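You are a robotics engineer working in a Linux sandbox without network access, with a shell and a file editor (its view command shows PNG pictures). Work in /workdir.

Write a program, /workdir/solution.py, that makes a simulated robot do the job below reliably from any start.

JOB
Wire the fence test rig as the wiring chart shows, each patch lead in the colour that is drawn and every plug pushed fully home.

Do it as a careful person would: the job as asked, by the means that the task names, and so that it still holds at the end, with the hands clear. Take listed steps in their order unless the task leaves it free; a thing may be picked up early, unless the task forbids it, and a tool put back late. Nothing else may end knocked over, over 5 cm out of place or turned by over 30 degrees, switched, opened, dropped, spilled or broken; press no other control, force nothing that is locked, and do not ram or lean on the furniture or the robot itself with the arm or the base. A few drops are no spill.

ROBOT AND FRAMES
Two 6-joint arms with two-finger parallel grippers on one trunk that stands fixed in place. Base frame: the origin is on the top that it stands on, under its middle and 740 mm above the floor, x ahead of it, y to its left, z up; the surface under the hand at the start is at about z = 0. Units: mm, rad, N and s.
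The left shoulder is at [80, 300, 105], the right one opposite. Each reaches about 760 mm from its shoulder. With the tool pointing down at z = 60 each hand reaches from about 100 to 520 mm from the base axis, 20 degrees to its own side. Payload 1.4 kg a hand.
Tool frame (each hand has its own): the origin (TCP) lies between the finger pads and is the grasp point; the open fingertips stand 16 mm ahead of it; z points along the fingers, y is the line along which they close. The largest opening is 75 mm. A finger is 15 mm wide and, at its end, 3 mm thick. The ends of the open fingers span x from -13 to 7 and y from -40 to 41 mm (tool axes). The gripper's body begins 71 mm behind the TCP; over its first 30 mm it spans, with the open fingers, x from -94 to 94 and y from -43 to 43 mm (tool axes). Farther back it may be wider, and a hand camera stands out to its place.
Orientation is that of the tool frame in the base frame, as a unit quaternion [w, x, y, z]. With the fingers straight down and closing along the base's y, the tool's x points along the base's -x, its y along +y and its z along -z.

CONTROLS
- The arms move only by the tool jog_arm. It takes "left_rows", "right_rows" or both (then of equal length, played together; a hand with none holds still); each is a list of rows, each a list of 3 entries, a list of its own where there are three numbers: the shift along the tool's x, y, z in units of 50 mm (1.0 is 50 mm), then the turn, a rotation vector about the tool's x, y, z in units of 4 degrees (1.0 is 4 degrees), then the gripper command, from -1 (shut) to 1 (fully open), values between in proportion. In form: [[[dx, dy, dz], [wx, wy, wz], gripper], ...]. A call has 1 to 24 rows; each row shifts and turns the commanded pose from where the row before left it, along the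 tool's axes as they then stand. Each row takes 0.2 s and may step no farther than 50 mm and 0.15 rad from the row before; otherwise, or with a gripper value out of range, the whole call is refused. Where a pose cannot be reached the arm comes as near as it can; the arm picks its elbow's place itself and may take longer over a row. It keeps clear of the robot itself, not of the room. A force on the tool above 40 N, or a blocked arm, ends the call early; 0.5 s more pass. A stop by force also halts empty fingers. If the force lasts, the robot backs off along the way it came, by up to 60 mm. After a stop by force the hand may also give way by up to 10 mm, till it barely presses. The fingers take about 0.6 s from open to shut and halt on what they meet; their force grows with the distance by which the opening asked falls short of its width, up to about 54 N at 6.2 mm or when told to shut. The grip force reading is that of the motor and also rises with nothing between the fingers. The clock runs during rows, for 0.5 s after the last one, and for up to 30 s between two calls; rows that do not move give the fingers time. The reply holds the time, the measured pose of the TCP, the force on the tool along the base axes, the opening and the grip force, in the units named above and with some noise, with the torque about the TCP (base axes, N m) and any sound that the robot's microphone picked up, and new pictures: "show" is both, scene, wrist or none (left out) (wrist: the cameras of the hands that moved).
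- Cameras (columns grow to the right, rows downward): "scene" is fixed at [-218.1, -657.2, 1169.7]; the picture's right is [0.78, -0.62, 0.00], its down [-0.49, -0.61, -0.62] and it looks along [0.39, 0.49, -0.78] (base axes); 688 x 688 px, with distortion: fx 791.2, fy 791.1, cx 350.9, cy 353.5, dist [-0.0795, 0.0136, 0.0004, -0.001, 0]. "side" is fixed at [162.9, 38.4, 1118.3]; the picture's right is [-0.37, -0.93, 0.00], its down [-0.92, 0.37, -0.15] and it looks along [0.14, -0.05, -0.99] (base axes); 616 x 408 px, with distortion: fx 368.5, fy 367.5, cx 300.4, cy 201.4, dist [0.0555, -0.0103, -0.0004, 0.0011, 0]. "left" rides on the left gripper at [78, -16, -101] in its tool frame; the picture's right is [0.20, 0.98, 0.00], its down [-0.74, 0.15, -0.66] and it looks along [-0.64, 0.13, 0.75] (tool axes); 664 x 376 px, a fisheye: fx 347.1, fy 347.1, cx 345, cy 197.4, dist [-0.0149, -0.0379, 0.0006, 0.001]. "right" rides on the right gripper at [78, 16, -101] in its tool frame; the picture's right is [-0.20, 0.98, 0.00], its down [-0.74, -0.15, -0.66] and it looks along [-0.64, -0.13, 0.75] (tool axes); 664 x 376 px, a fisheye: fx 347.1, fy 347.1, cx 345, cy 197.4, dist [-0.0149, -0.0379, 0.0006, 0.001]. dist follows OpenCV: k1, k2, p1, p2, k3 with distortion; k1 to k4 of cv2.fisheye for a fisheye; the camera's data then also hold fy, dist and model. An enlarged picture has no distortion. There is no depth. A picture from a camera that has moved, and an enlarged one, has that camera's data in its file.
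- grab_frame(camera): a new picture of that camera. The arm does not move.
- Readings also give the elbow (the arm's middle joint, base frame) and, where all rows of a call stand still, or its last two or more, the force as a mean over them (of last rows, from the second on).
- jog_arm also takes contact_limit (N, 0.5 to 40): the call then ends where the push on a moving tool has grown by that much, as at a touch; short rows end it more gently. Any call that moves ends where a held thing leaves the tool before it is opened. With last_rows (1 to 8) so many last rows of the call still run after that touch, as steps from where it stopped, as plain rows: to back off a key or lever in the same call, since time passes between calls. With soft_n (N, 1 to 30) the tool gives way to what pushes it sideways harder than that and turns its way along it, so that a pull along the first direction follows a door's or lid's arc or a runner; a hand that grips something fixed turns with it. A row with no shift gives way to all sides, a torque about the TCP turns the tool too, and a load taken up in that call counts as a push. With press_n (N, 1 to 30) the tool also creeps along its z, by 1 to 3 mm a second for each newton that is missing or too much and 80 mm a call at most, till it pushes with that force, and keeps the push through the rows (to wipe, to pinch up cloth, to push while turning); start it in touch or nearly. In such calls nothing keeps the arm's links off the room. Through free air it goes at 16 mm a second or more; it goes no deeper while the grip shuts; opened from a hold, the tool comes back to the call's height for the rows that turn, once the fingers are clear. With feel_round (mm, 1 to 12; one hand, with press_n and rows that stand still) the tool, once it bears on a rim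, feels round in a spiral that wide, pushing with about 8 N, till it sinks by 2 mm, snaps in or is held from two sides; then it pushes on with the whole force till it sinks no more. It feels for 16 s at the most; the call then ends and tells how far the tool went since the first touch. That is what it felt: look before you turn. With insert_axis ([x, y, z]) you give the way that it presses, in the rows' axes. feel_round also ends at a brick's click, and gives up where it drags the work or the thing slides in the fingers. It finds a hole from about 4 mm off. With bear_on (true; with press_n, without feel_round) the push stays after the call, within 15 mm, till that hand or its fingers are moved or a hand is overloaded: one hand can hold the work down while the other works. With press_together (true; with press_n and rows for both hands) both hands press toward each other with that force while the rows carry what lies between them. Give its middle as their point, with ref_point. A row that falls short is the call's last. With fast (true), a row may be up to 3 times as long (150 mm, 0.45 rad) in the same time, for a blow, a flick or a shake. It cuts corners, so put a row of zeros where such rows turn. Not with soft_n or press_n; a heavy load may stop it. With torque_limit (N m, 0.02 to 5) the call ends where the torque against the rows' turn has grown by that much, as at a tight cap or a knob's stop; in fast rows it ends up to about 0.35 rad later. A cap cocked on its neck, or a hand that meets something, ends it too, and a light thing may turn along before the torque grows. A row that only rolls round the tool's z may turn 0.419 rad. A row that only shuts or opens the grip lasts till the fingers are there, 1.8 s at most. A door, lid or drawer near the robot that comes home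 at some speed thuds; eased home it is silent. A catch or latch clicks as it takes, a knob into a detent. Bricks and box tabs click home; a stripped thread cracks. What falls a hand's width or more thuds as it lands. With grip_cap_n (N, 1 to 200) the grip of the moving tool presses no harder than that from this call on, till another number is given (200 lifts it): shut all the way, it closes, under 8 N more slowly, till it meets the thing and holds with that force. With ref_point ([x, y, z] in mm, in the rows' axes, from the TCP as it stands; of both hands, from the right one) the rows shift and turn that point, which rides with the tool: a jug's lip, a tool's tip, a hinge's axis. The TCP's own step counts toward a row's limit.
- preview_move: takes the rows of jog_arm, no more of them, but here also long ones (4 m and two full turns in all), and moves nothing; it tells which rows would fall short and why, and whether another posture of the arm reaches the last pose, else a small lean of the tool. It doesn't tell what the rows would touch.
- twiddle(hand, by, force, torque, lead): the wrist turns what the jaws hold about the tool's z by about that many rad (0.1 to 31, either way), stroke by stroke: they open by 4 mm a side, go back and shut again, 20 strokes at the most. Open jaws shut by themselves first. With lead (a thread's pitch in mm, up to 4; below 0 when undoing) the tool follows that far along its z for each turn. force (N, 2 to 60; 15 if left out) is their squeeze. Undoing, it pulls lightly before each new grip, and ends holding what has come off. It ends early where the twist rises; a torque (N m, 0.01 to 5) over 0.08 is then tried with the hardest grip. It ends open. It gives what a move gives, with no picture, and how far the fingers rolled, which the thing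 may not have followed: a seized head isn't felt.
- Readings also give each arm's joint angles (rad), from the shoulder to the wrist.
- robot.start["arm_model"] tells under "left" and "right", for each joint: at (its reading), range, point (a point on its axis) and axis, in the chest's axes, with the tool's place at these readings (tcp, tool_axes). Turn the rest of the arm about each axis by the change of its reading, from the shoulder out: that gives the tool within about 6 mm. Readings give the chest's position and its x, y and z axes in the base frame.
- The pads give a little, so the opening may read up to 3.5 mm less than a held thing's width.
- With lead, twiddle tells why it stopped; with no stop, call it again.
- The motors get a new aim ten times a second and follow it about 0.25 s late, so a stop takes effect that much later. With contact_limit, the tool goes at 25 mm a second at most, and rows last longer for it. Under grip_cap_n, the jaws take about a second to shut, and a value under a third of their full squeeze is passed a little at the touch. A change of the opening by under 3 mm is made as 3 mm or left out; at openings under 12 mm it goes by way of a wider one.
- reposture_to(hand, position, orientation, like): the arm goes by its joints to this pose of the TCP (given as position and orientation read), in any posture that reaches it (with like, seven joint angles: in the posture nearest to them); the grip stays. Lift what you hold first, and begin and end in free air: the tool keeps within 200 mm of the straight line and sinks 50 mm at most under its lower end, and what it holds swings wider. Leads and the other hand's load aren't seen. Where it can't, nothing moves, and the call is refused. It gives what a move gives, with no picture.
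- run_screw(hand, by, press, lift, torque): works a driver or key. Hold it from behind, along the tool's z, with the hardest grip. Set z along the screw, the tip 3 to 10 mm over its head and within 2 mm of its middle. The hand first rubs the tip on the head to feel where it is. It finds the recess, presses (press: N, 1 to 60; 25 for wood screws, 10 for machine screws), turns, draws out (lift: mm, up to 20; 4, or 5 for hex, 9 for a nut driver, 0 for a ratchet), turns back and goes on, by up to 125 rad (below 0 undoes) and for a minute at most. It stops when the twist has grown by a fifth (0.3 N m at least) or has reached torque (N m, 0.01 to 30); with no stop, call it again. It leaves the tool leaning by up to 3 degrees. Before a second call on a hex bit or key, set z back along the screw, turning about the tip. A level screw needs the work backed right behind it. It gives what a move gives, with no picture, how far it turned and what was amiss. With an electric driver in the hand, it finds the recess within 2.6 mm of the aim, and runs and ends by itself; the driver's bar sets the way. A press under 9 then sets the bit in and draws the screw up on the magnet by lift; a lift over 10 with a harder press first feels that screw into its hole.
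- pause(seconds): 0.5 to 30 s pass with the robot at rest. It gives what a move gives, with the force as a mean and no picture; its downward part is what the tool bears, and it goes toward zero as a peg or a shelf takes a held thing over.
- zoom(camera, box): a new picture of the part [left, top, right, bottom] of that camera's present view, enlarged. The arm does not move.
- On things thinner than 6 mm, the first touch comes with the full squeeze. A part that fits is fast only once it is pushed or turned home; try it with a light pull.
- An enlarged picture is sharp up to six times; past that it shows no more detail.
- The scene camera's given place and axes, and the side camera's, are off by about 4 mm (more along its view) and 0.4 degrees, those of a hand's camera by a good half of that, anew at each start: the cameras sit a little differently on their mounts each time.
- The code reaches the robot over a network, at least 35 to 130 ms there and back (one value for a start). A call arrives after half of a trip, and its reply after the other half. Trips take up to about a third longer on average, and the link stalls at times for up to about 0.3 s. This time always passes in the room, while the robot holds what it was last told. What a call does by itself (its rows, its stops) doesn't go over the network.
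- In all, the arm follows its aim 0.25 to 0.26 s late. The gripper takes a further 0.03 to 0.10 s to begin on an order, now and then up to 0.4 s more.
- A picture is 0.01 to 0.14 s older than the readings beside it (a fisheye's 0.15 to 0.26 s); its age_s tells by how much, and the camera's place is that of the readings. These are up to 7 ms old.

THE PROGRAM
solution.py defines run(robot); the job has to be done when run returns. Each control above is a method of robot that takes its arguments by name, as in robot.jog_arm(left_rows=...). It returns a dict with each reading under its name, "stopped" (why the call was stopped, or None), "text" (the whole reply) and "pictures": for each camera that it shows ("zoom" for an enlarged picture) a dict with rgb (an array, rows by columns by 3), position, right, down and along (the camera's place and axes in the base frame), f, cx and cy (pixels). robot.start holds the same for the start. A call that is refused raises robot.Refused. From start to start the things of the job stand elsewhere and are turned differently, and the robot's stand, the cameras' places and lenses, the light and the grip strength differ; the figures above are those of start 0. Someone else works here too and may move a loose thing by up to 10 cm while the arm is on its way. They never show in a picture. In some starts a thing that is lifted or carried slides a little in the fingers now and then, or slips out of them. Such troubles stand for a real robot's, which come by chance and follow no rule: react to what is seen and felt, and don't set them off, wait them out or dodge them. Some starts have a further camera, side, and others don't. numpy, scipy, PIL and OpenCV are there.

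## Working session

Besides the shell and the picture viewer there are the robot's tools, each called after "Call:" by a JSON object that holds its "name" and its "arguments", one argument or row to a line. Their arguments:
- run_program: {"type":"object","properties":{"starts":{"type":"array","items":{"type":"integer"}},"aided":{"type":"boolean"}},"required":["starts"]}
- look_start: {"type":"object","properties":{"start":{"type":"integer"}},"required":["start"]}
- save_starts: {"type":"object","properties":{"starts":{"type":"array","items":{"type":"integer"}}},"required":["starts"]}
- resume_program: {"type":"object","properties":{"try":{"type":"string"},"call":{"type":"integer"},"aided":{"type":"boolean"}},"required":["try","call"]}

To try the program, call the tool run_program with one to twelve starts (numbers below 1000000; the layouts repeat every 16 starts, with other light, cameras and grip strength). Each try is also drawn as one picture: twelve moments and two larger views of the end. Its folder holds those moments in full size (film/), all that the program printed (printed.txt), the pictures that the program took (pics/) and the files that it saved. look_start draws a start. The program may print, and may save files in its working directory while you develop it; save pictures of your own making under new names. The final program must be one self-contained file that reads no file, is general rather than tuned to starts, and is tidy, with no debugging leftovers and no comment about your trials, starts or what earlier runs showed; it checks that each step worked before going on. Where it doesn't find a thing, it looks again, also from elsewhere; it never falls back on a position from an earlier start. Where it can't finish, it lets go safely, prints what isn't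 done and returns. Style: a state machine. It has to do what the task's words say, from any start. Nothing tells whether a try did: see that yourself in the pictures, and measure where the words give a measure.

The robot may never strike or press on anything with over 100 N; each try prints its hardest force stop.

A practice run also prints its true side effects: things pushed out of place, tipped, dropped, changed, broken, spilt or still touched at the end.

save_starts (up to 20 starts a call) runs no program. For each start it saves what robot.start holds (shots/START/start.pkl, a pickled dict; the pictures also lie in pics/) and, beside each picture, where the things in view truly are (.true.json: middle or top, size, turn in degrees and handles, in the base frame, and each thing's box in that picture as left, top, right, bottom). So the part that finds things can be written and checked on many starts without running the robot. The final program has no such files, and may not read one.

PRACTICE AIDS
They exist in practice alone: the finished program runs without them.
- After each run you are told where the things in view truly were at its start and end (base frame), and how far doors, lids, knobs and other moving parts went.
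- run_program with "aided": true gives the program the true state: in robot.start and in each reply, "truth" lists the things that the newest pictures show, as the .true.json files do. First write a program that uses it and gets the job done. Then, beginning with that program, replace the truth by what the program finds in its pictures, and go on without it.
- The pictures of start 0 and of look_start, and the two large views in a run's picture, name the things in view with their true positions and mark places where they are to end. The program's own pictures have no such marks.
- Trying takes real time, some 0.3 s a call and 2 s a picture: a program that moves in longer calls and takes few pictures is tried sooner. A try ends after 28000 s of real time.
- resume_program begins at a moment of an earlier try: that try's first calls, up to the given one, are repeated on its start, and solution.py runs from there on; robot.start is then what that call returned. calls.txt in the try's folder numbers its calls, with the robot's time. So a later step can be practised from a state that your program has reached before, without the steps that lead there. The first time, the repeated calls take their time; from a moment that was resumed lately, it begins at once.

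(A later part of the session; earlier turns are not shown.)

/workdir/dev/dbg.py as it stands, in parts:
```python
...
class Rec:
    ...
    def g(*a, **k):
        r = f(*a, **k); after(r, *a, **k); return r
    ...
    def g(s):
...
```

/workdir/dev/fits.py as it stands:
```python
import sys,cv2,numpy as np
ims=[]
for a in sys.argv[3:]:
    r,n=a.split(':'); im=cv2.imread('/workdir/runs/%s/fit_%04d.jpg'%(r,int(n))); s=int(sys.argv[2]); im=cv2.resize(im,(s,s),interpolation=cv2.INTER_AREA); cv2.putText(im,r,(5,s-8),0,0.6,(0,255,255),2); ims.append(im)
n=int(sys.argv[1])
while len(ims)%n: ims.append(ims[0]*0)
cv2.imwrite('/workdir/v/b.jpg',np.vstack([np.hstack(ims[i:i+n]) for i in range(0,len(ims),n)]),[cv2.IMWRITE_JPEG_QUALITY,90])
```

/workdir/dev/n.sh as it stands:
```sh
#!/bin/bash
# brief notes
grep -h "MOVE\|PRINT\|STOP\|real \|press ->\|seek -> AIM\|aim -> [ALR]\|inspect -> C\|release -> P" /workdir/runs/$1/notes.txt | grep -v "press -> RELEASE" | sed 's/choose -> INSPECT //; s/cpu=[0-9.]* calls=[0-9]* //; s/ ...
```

View /workdir/v/b.jpg

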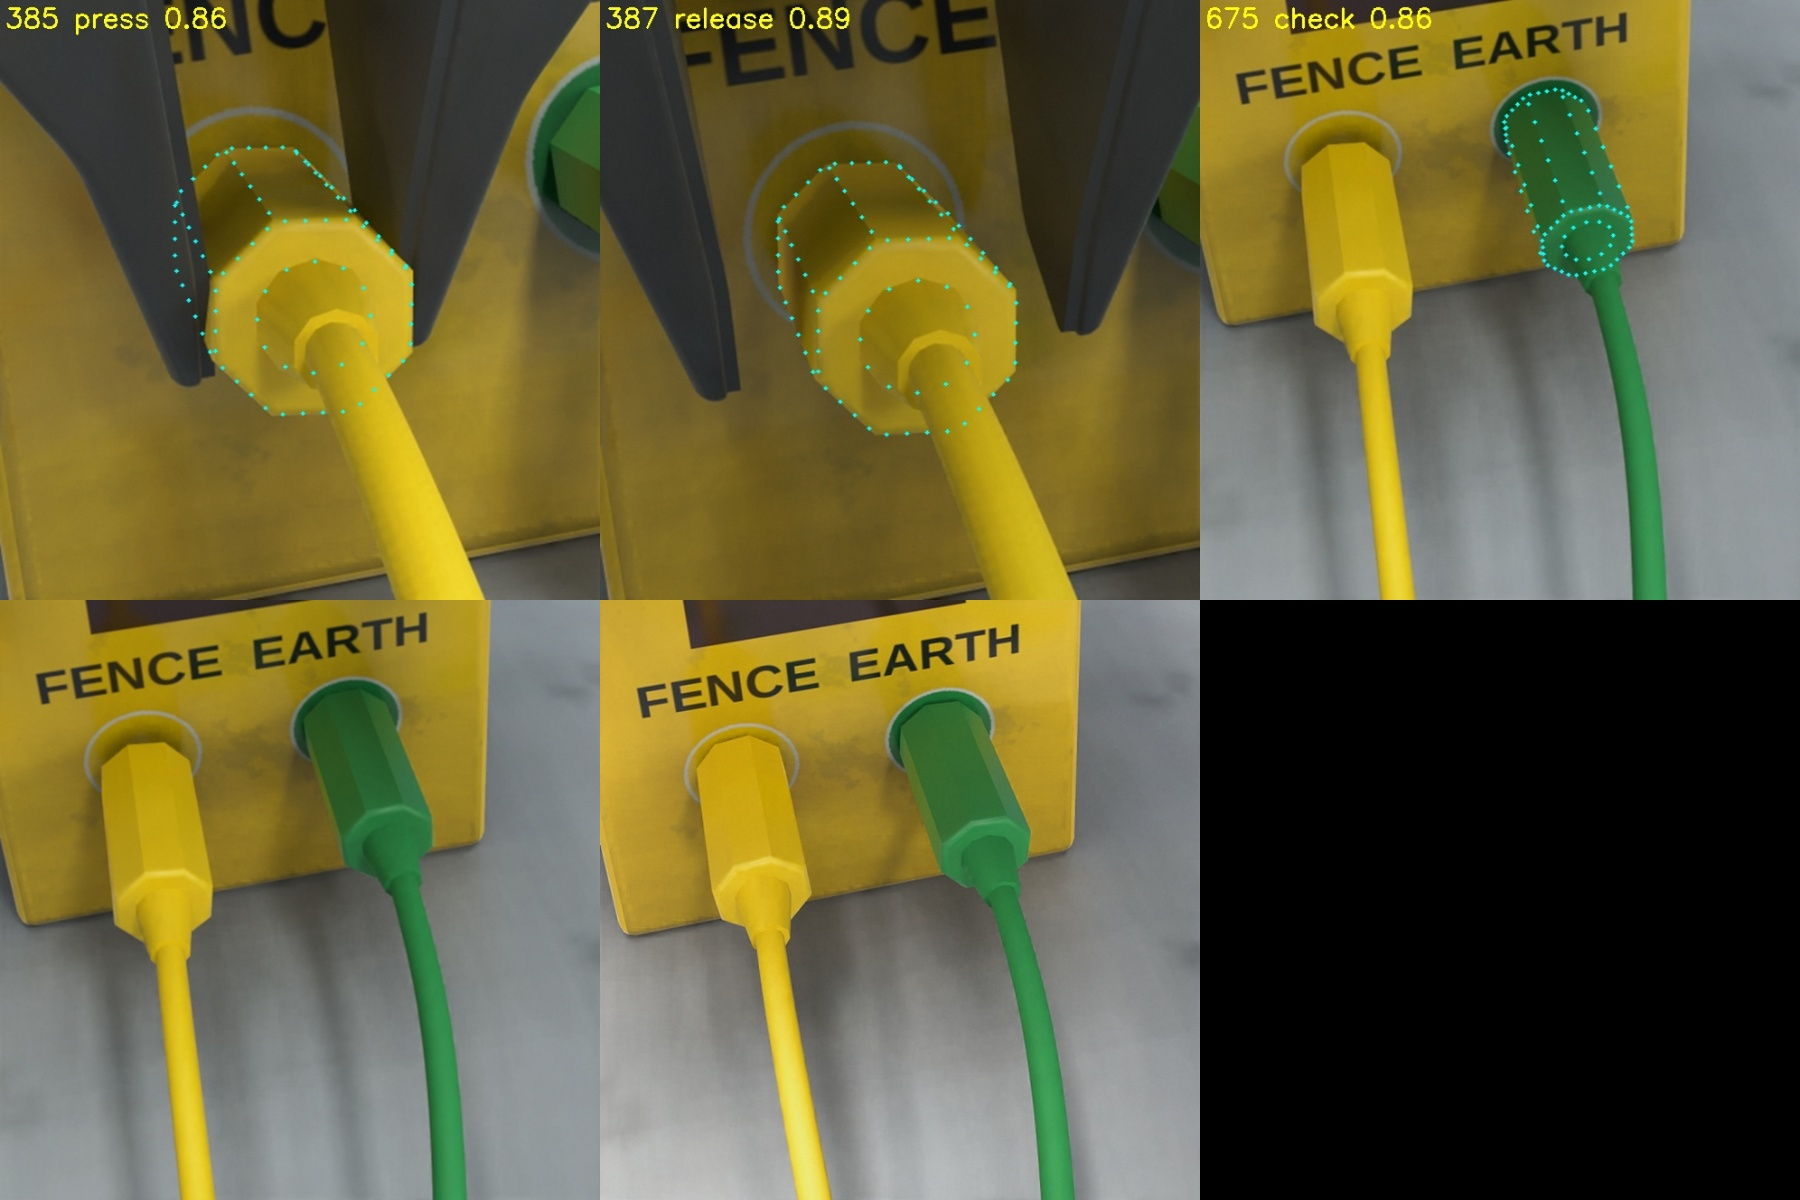

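```bash
cd /workdir && sed -n '/^\[39[4-9]\]/p;/^\[40[0-3]\]/p' runs/022_start31/notes.txt | cut -c1-160; sed -n '/^\[27[7-9]\]/p;/^\[28[0-5]\]/p' runs/022_start31/notes.txt | cut -c1-160; sed -n '/^\[57[2-9]\]/p;/^\[58[0-4]\]/p' runs/022_start24/notes.txt | cut -c1-160; grep -B3 -A3 thud runs/022_start24/notes.txt | cut -c1-160; n=$(ls runs/022_start31/fit_039* | tail -1 | tail -c 9 | cut -c1-4); python dev/fits.py 4 440 022_start29:638 022_start29:655 022_start29:665 022_start30:579 022_start30:613 022_start30:621 022_start31:$((10#$n)) 022_start31:281 022_start19:88 022_start24:576 022_start24:580 022_start19:479
```

```text
[396]   settle err [ 2.5 -0.1  3.3] fric [1.6 7.1 2.8 4.  4.3 5.3]
[397]   fit 0.80 yellow [ 600.9 -544.4    8.6] moved [-6.2 -0.7  1.7] [ 0.4 -3.2 -2.5] in hand [  2.1  -1.2 -38.4]
[397]   WIDE
[397]   fit 0.90 yellow [ 597.  -543.3   10.7] moved [-10.2  -0.4   3.8] [-1.1 -0.4 -2.3] in hand [ -1.9  -0.8 -36.2]
[397] inspect -> GRASP t=926 cpu=5.3 calls=5 
[398]   slide err [ 0.4  0.8 -4.7] [0.2 0.1 0.1] tipz 17.7
[399]   slide err [ 4.5 -2.5 10.4] [-0.6 -1.4  0. ] tipz 14.0
[400]   grip 0.0 0.0 38.8
[401]   grip 23.0 23.1 0.2
[402]   slide err [-1.5  1.  -8.1] [0.1 0.6 0.3] tipz 22.3
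[402] PRINT Got no clean hold of a yellow plug
[402] grasp -> SURVEY t=938 cpu=0.1 calls=5 
[277] survey -> CHOOSE t=642 cpu=1.6 calls=4 
[277] choose -> INSPECT t=642 cpu=3.6 calls=0 MOVE 10: right black end 1 u=423 hd=12 -> ENERGISER - 
[280]   settle err [0.1 0.7 0.9] fric [ 1.8 12.8 11.5 10.   5.2  4.6]
[281]   fit 0.92 black [ 436.6 -165.3    8.5] moved [-1.   0.9  1.6] [ 7.4 -0.5 -1.9] in hand [  9.4   0.1 -36.2]
[281] inspect -> CHOOSE t=654 cpu=0.6 calls=4 
[281] choose -> TUG t=654 cpu=2.9 calls=0 MOVE 11: left black end 1 u=423 hd=10 -> None TUG u=422 d=231 hd=-23 tilt 0.7 False
[285]   settle err [5.  2.5 0.9] fric [1.6 8.6 5.8 4.  5.6 4.2]
[575]   settle err [-0.3 -0.6 -4. ] fric [1.6 4.4 4.1 4.  4.7 4.8]
[576]   fit 0.50 red [601.4 460.4   5.6] moved [ 2.2  1.8 -1.3] [ 0.9 -4.5  4.3] in hand [  9.5  -1.2 -33.9]
[576]   WIDE
[576]   fit 0.90 red [617.9 463.4   8.3] moved [-14.2  -1.3   1.4] [   0.8   -0.7 -167.1] in hand [ 25.9   1.9 -31. ]
[576] inspect -> CHOOSE t=1296 cpu=4.7 calls=5 
[576] choose -> INSPECT t=1296 cpu=1.9 calls=0 MOVE 23: left red end 0 u=-161 hd=-180 -> None RELAY u=304 d=250 hd=50 tilt 0.7 True
[579]   settle err [-0.3  0.5  3. ] fric [1.6 4.4 6.2 5.1 4.  4.4]
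[580]   fit 0.52 red [585.2 510.3  10.4] moved [-3.4 -0.2  3.5] [-3.6  3.8  8.1] in hand [ 14.7  -0.4 -36.3]
[580]   WIDE
[580]   fit 0.90 red [595.4 511.3   7.9] moved [-13.6  -1.1   1. ] [   0.7    2.  -169.6] in hand [ 24.9   0.4 -38.8]
[580] inspect -> CHOOSE t=1311 cpu=5.1 calls=4 
[580] choose -> INSPECT t=1311 cpu=1.4 calls=0 MOVE 24: left red end 0 u=-163 hd=11 -> None RELAY u=13 d=148 hd=-24 tilt 0.7 False
[583]   settle err [-0.6 -1.  -1.8] fric [1.6 4.4 7.3 5.1 4.  5.4]
[584]   fit 0.94 red [596.5 511.    8.1] moved [ 1.  -0.5  1.2] [-1.1  0.3  0.2] in hand [ 12.9   0.5 -33.8]
[584] inspect -> GRASP t=1325 cpu=0.7 calls=4 
[337]   grip 0.0 13.8 51.1
[338]   slide err [-0.6  0.6  0.1] [-0.   0.1 -0.1] tipz 4.8
[338] grasp -> RELAY t=768 cpu=0.0 calls=4 
[339] heard thud
[343]   slide err [-2.5  1.2  2.2] [ 0.1  0.  -0.1] tipz 5.8
[344]   grip 40.0 39.6 0.0
[345]   slide err [ 0.6  2.  -1.2] [ 0.  0. -0.] tipz 32.6
```

View /workdir/v/b.jpg

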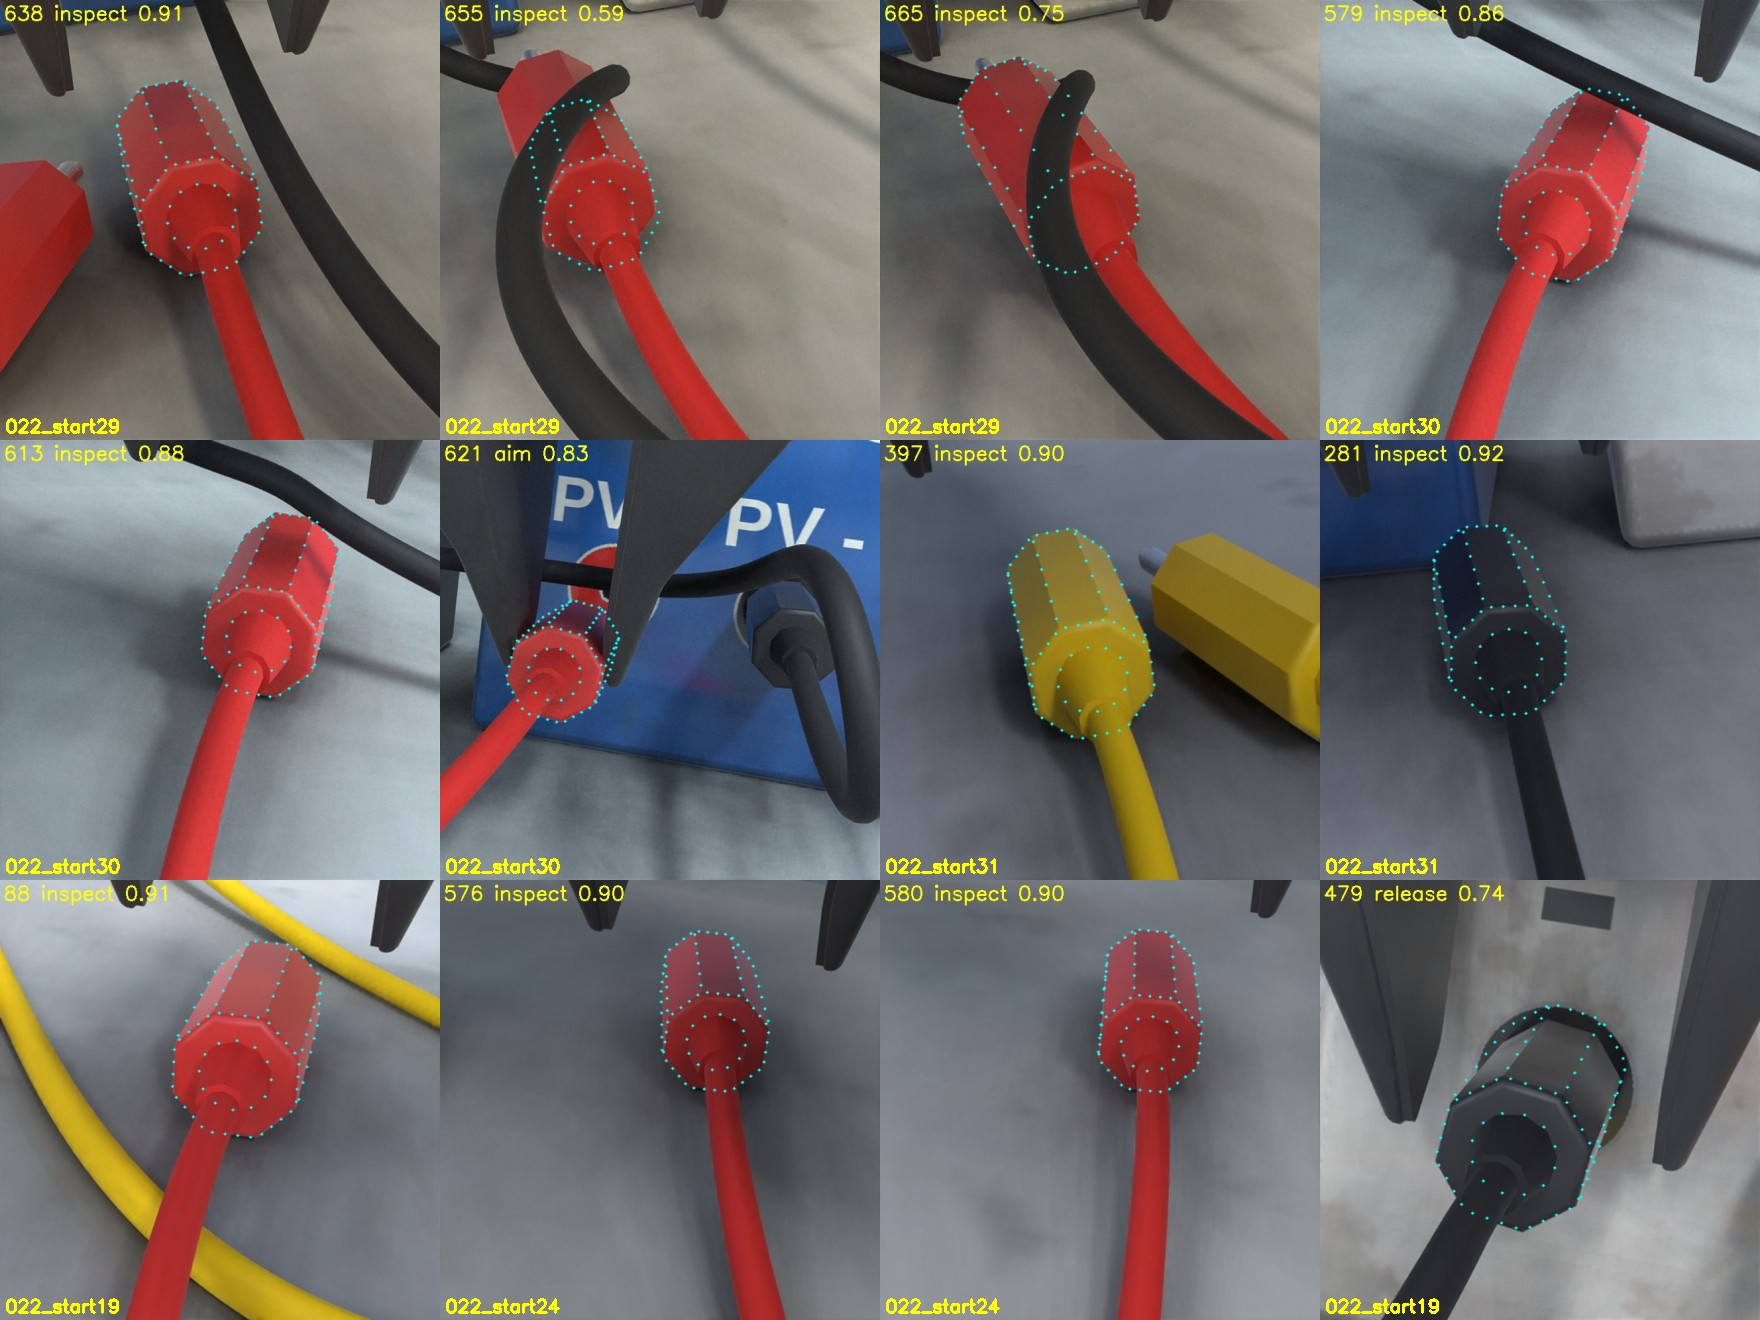

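```bash
cd /workdir && bash dev/n.sh 022_start24 | grep MOVE | cut -c1-110 | sed -n '10,26p'; python - <<'EOF'
import cv2,glob,numpy as np
fs=sorted(glob.glob('/workdir/runs/022_start24/top_0*.jpg')); g=lambda n:cv2.imread(max(f for f in fs if int(f[-8:-4])<=n))
a=np.vstack([g(335)[:620,:1408],g(356)[:620,:1408]]); a=cv2.resize(a,None,fx=0.8,fy=0.8,interpolation=cv2.INTER_AREA)
b=np.vstack([cv2.resize(g(n)[60:390,80:410],None,fx=1.5,fy=1.5) for n in (573,576)]); b=cv2.resize(b,(a.shape[0]//2,a.shape[0]))
cv2.imwrite('/workdir/v/a.jpg',np.hstack([a,b]))
EOF
```

```text
[281] t=642 MOVE 10: right yellow end 0 u=785 hd=-1 -> ENERGISER FENCE 
[304] t=693 MOVE 11: right yellow end 1 u=778 hd=-48 -> METER FENCE 
[329] t=744 MOVE 12: left red end 0 u=120 hd=-16 -> None RELAY u=504 d=210 hd=-53 tilt 0.3 False
[354] t=810 MOVE 13: left black end 1 u=140 hd=-13 -> None RELAY u=259 d=134 hd=-1 tilt 0.0 False
[376] t=870 MOVE 14: left black end 1 u=258 hd=3 -> BAT - 
[401] t=918 MOVE 15: left black end 0 u=205 hd=37 -> BATTERY - 
[424] t=966 MOVE 16: left red end 0 u=513 hd=-55 -> None RELAY u=77 d=148 hd=-24 tilt 0.3 False
[447] t=1020 MOVE 17: left red end 1 u=115 hd=-31 -> BAT + 
[473] t=1074 MOVE 18: left red end 0 u=85 hd=68 -> BATTERY + 
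[497] t=1125 MOVE 19: left black end 1 u=-25 hd=-24 -> None RELAY u=93 d=168 hd=-24 tilt 0.3 False
[519] t=1175 MOVE 20: left black end 1 u=92 hd=-12 -> PV - 
[545] t=1230 MOVE 21: left black end 0 u=75 hd=73 -> SOLAR - 
[571] t=1283 MOVE 22: left red end 0 u=-114 hd=180 -> None RELAY u=304 d=250 hd=50 tilt 0.7 True
[576] t=1296 MOVE 23: left red end 0 u=-161 hd=-180 -> None RELAY u=304 d=250 hd=50 tilt 0.7 True
[580] t=1311 MOVE 24: left red end 0 u=-163 hd=11 -> None RELAY u=13 d=148 hd=-24 tilt 0.7 False
[599] t=1362 MOVE 25: left red end 1 u=88 hd=-32 -> PV + 
[624] t=1410 MOVE 26: left red end 0 u=9 hd=65 -> SOLAR + 
```

View /workdir/v/a.jpg

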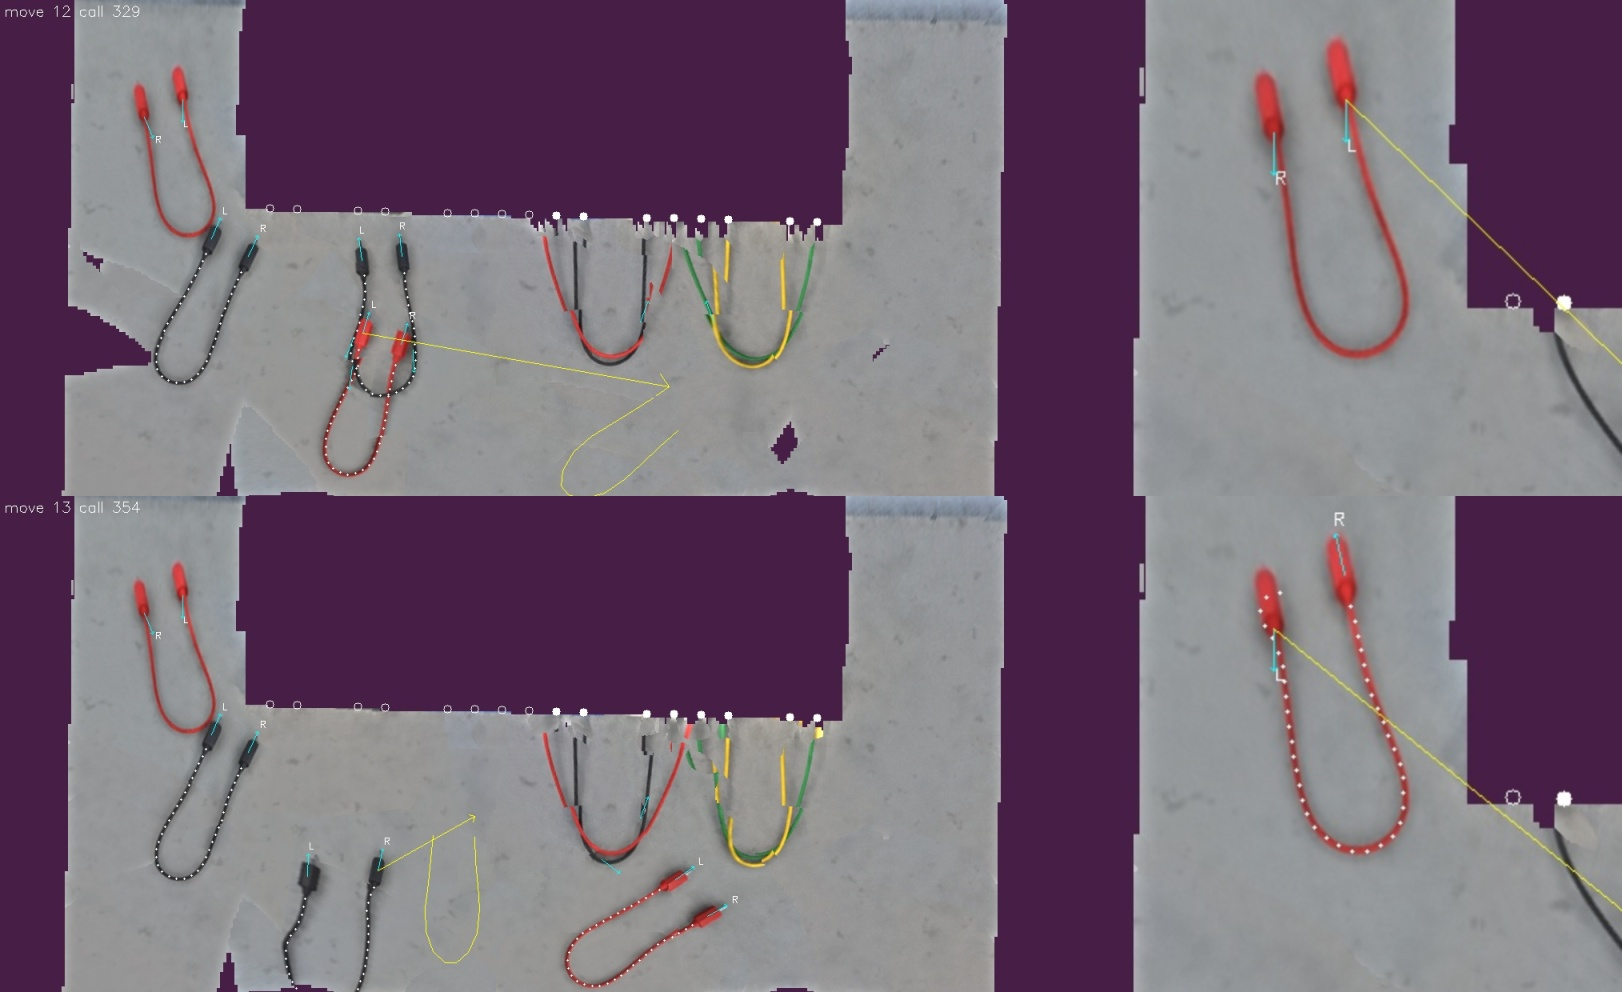

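```bash
cd /workdir && sleep 420; cat /tmp/c1.err /tmp/c2.err
```

```text
022_start30 77 26 175 s 514 MB
022_start19 76 25 190 s 492 MB
022_start24 75 26 178 s 497 MB
Traceback (most recent call last):
  File "/workdir/dev/collect.py", line 19, in <module>
    t0=time.time(); job=replay(run,10**6)
                        ~~~~~~^^^^^^^^^^^
  File "<string>", line 19, in replay
  File "sol", line 1861, in run
  File "sol", line 2392, in g
  File "sol", line 1946, in survey
  File "sol", line 1232, in look
KeyError: 'left'
022_start31 77 29 223 s 541 MB
022_start27 75 24 168 s 480 MB
```

```bash
cd /workdir; ls; wc -l src/*.py; ls dev; ps aux | grep python | head; df -h /workdir | tail -1
```

```text
__pycache__
dev
pics
runs
shots
solution.py
src
src_v17
src_v19
src_v20
src_v22
start0
v
   221 src/m1_geom.py
   340 src/m2_rig.py
   251 src/m3_bench.py
   188 src/m4_fit.py
   241 src/m5_arms.py
    95 src/m6_leads.py
   474 src/m7_plan.py
   490 src/m8_job.py
  2300 total
am.py
b1.py
base.py
c1.py
c2.py
c3.py
c4.py
c5.py
cal0.pkl
caldata.pkl
collect.py
d1.py
data_019_start0.pkl
data_019_start1.pkl
data_019_start2.pkl
data_019_start4.pkl
data_019_start5.pkl
data_019_start7.pkl
data_020_start1.pkl
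data_020_start10.pkl
data_020_start12.pkl
data_022_start19.pkl
data_022_start24.pkl
data_022_start27.pkl
data_022_start30.pkl
data_022_start31.pkl
dbg.py
e1.py
e10.py
e11.py
e12.py
e13.py
e2.py
e3.py
e4.py
e5.py
e6.py
e7.py
e8.py
e9.py
ed.py
f1.py
f2.py
f3.py
f4.py
f5.py
fake.py
fin.py
first0.pkl
first1.pkl
first11.pkl
first2.pkl
first3.pkl
first4.pkl
first5.pkl
first7.pkl
fitj.py
fitj2.py
fits.py
fr.py
fr2.py
g1.py
g2.py
g3.py
g4.py
g5.py
k1.py
l1.py
lg.py
mk.sh
mkstate.py
model0.py
n.sh
pics.py
ps.py
ps2.py
rect.py
rp.py
s1.py
s2.py
s3.py
sfm.pkl
sfm.py
sfm2.pkl
sfm2.py
sheet.py
shots.py
stat.py
state_020_start1_592.pkl
t.py
tops.py
u.py
w1.py
w2.py
w3.py
w4.py
w5.py
w6.py
w7.py
w8.py
w9.py
x1.py
x2.py
agent    19475  0.0  0.1   5260  4180 ?        S    12:44   0:00 sh -c for s in 30 19 24 16; do python dev/collect.py 022_start$s; done
agent    19477  0.0  0.1   5260  4192 ?        S    12:44   0:00 sh -c for s in 29 31 27 22; do python dev/collect.py 022_start$s; done
agent    19657  0.0  0.0   4320  2672 ?        S    12:54   0:00 grep python
/dev/vda        252G  7.7G   74G  10% /
```

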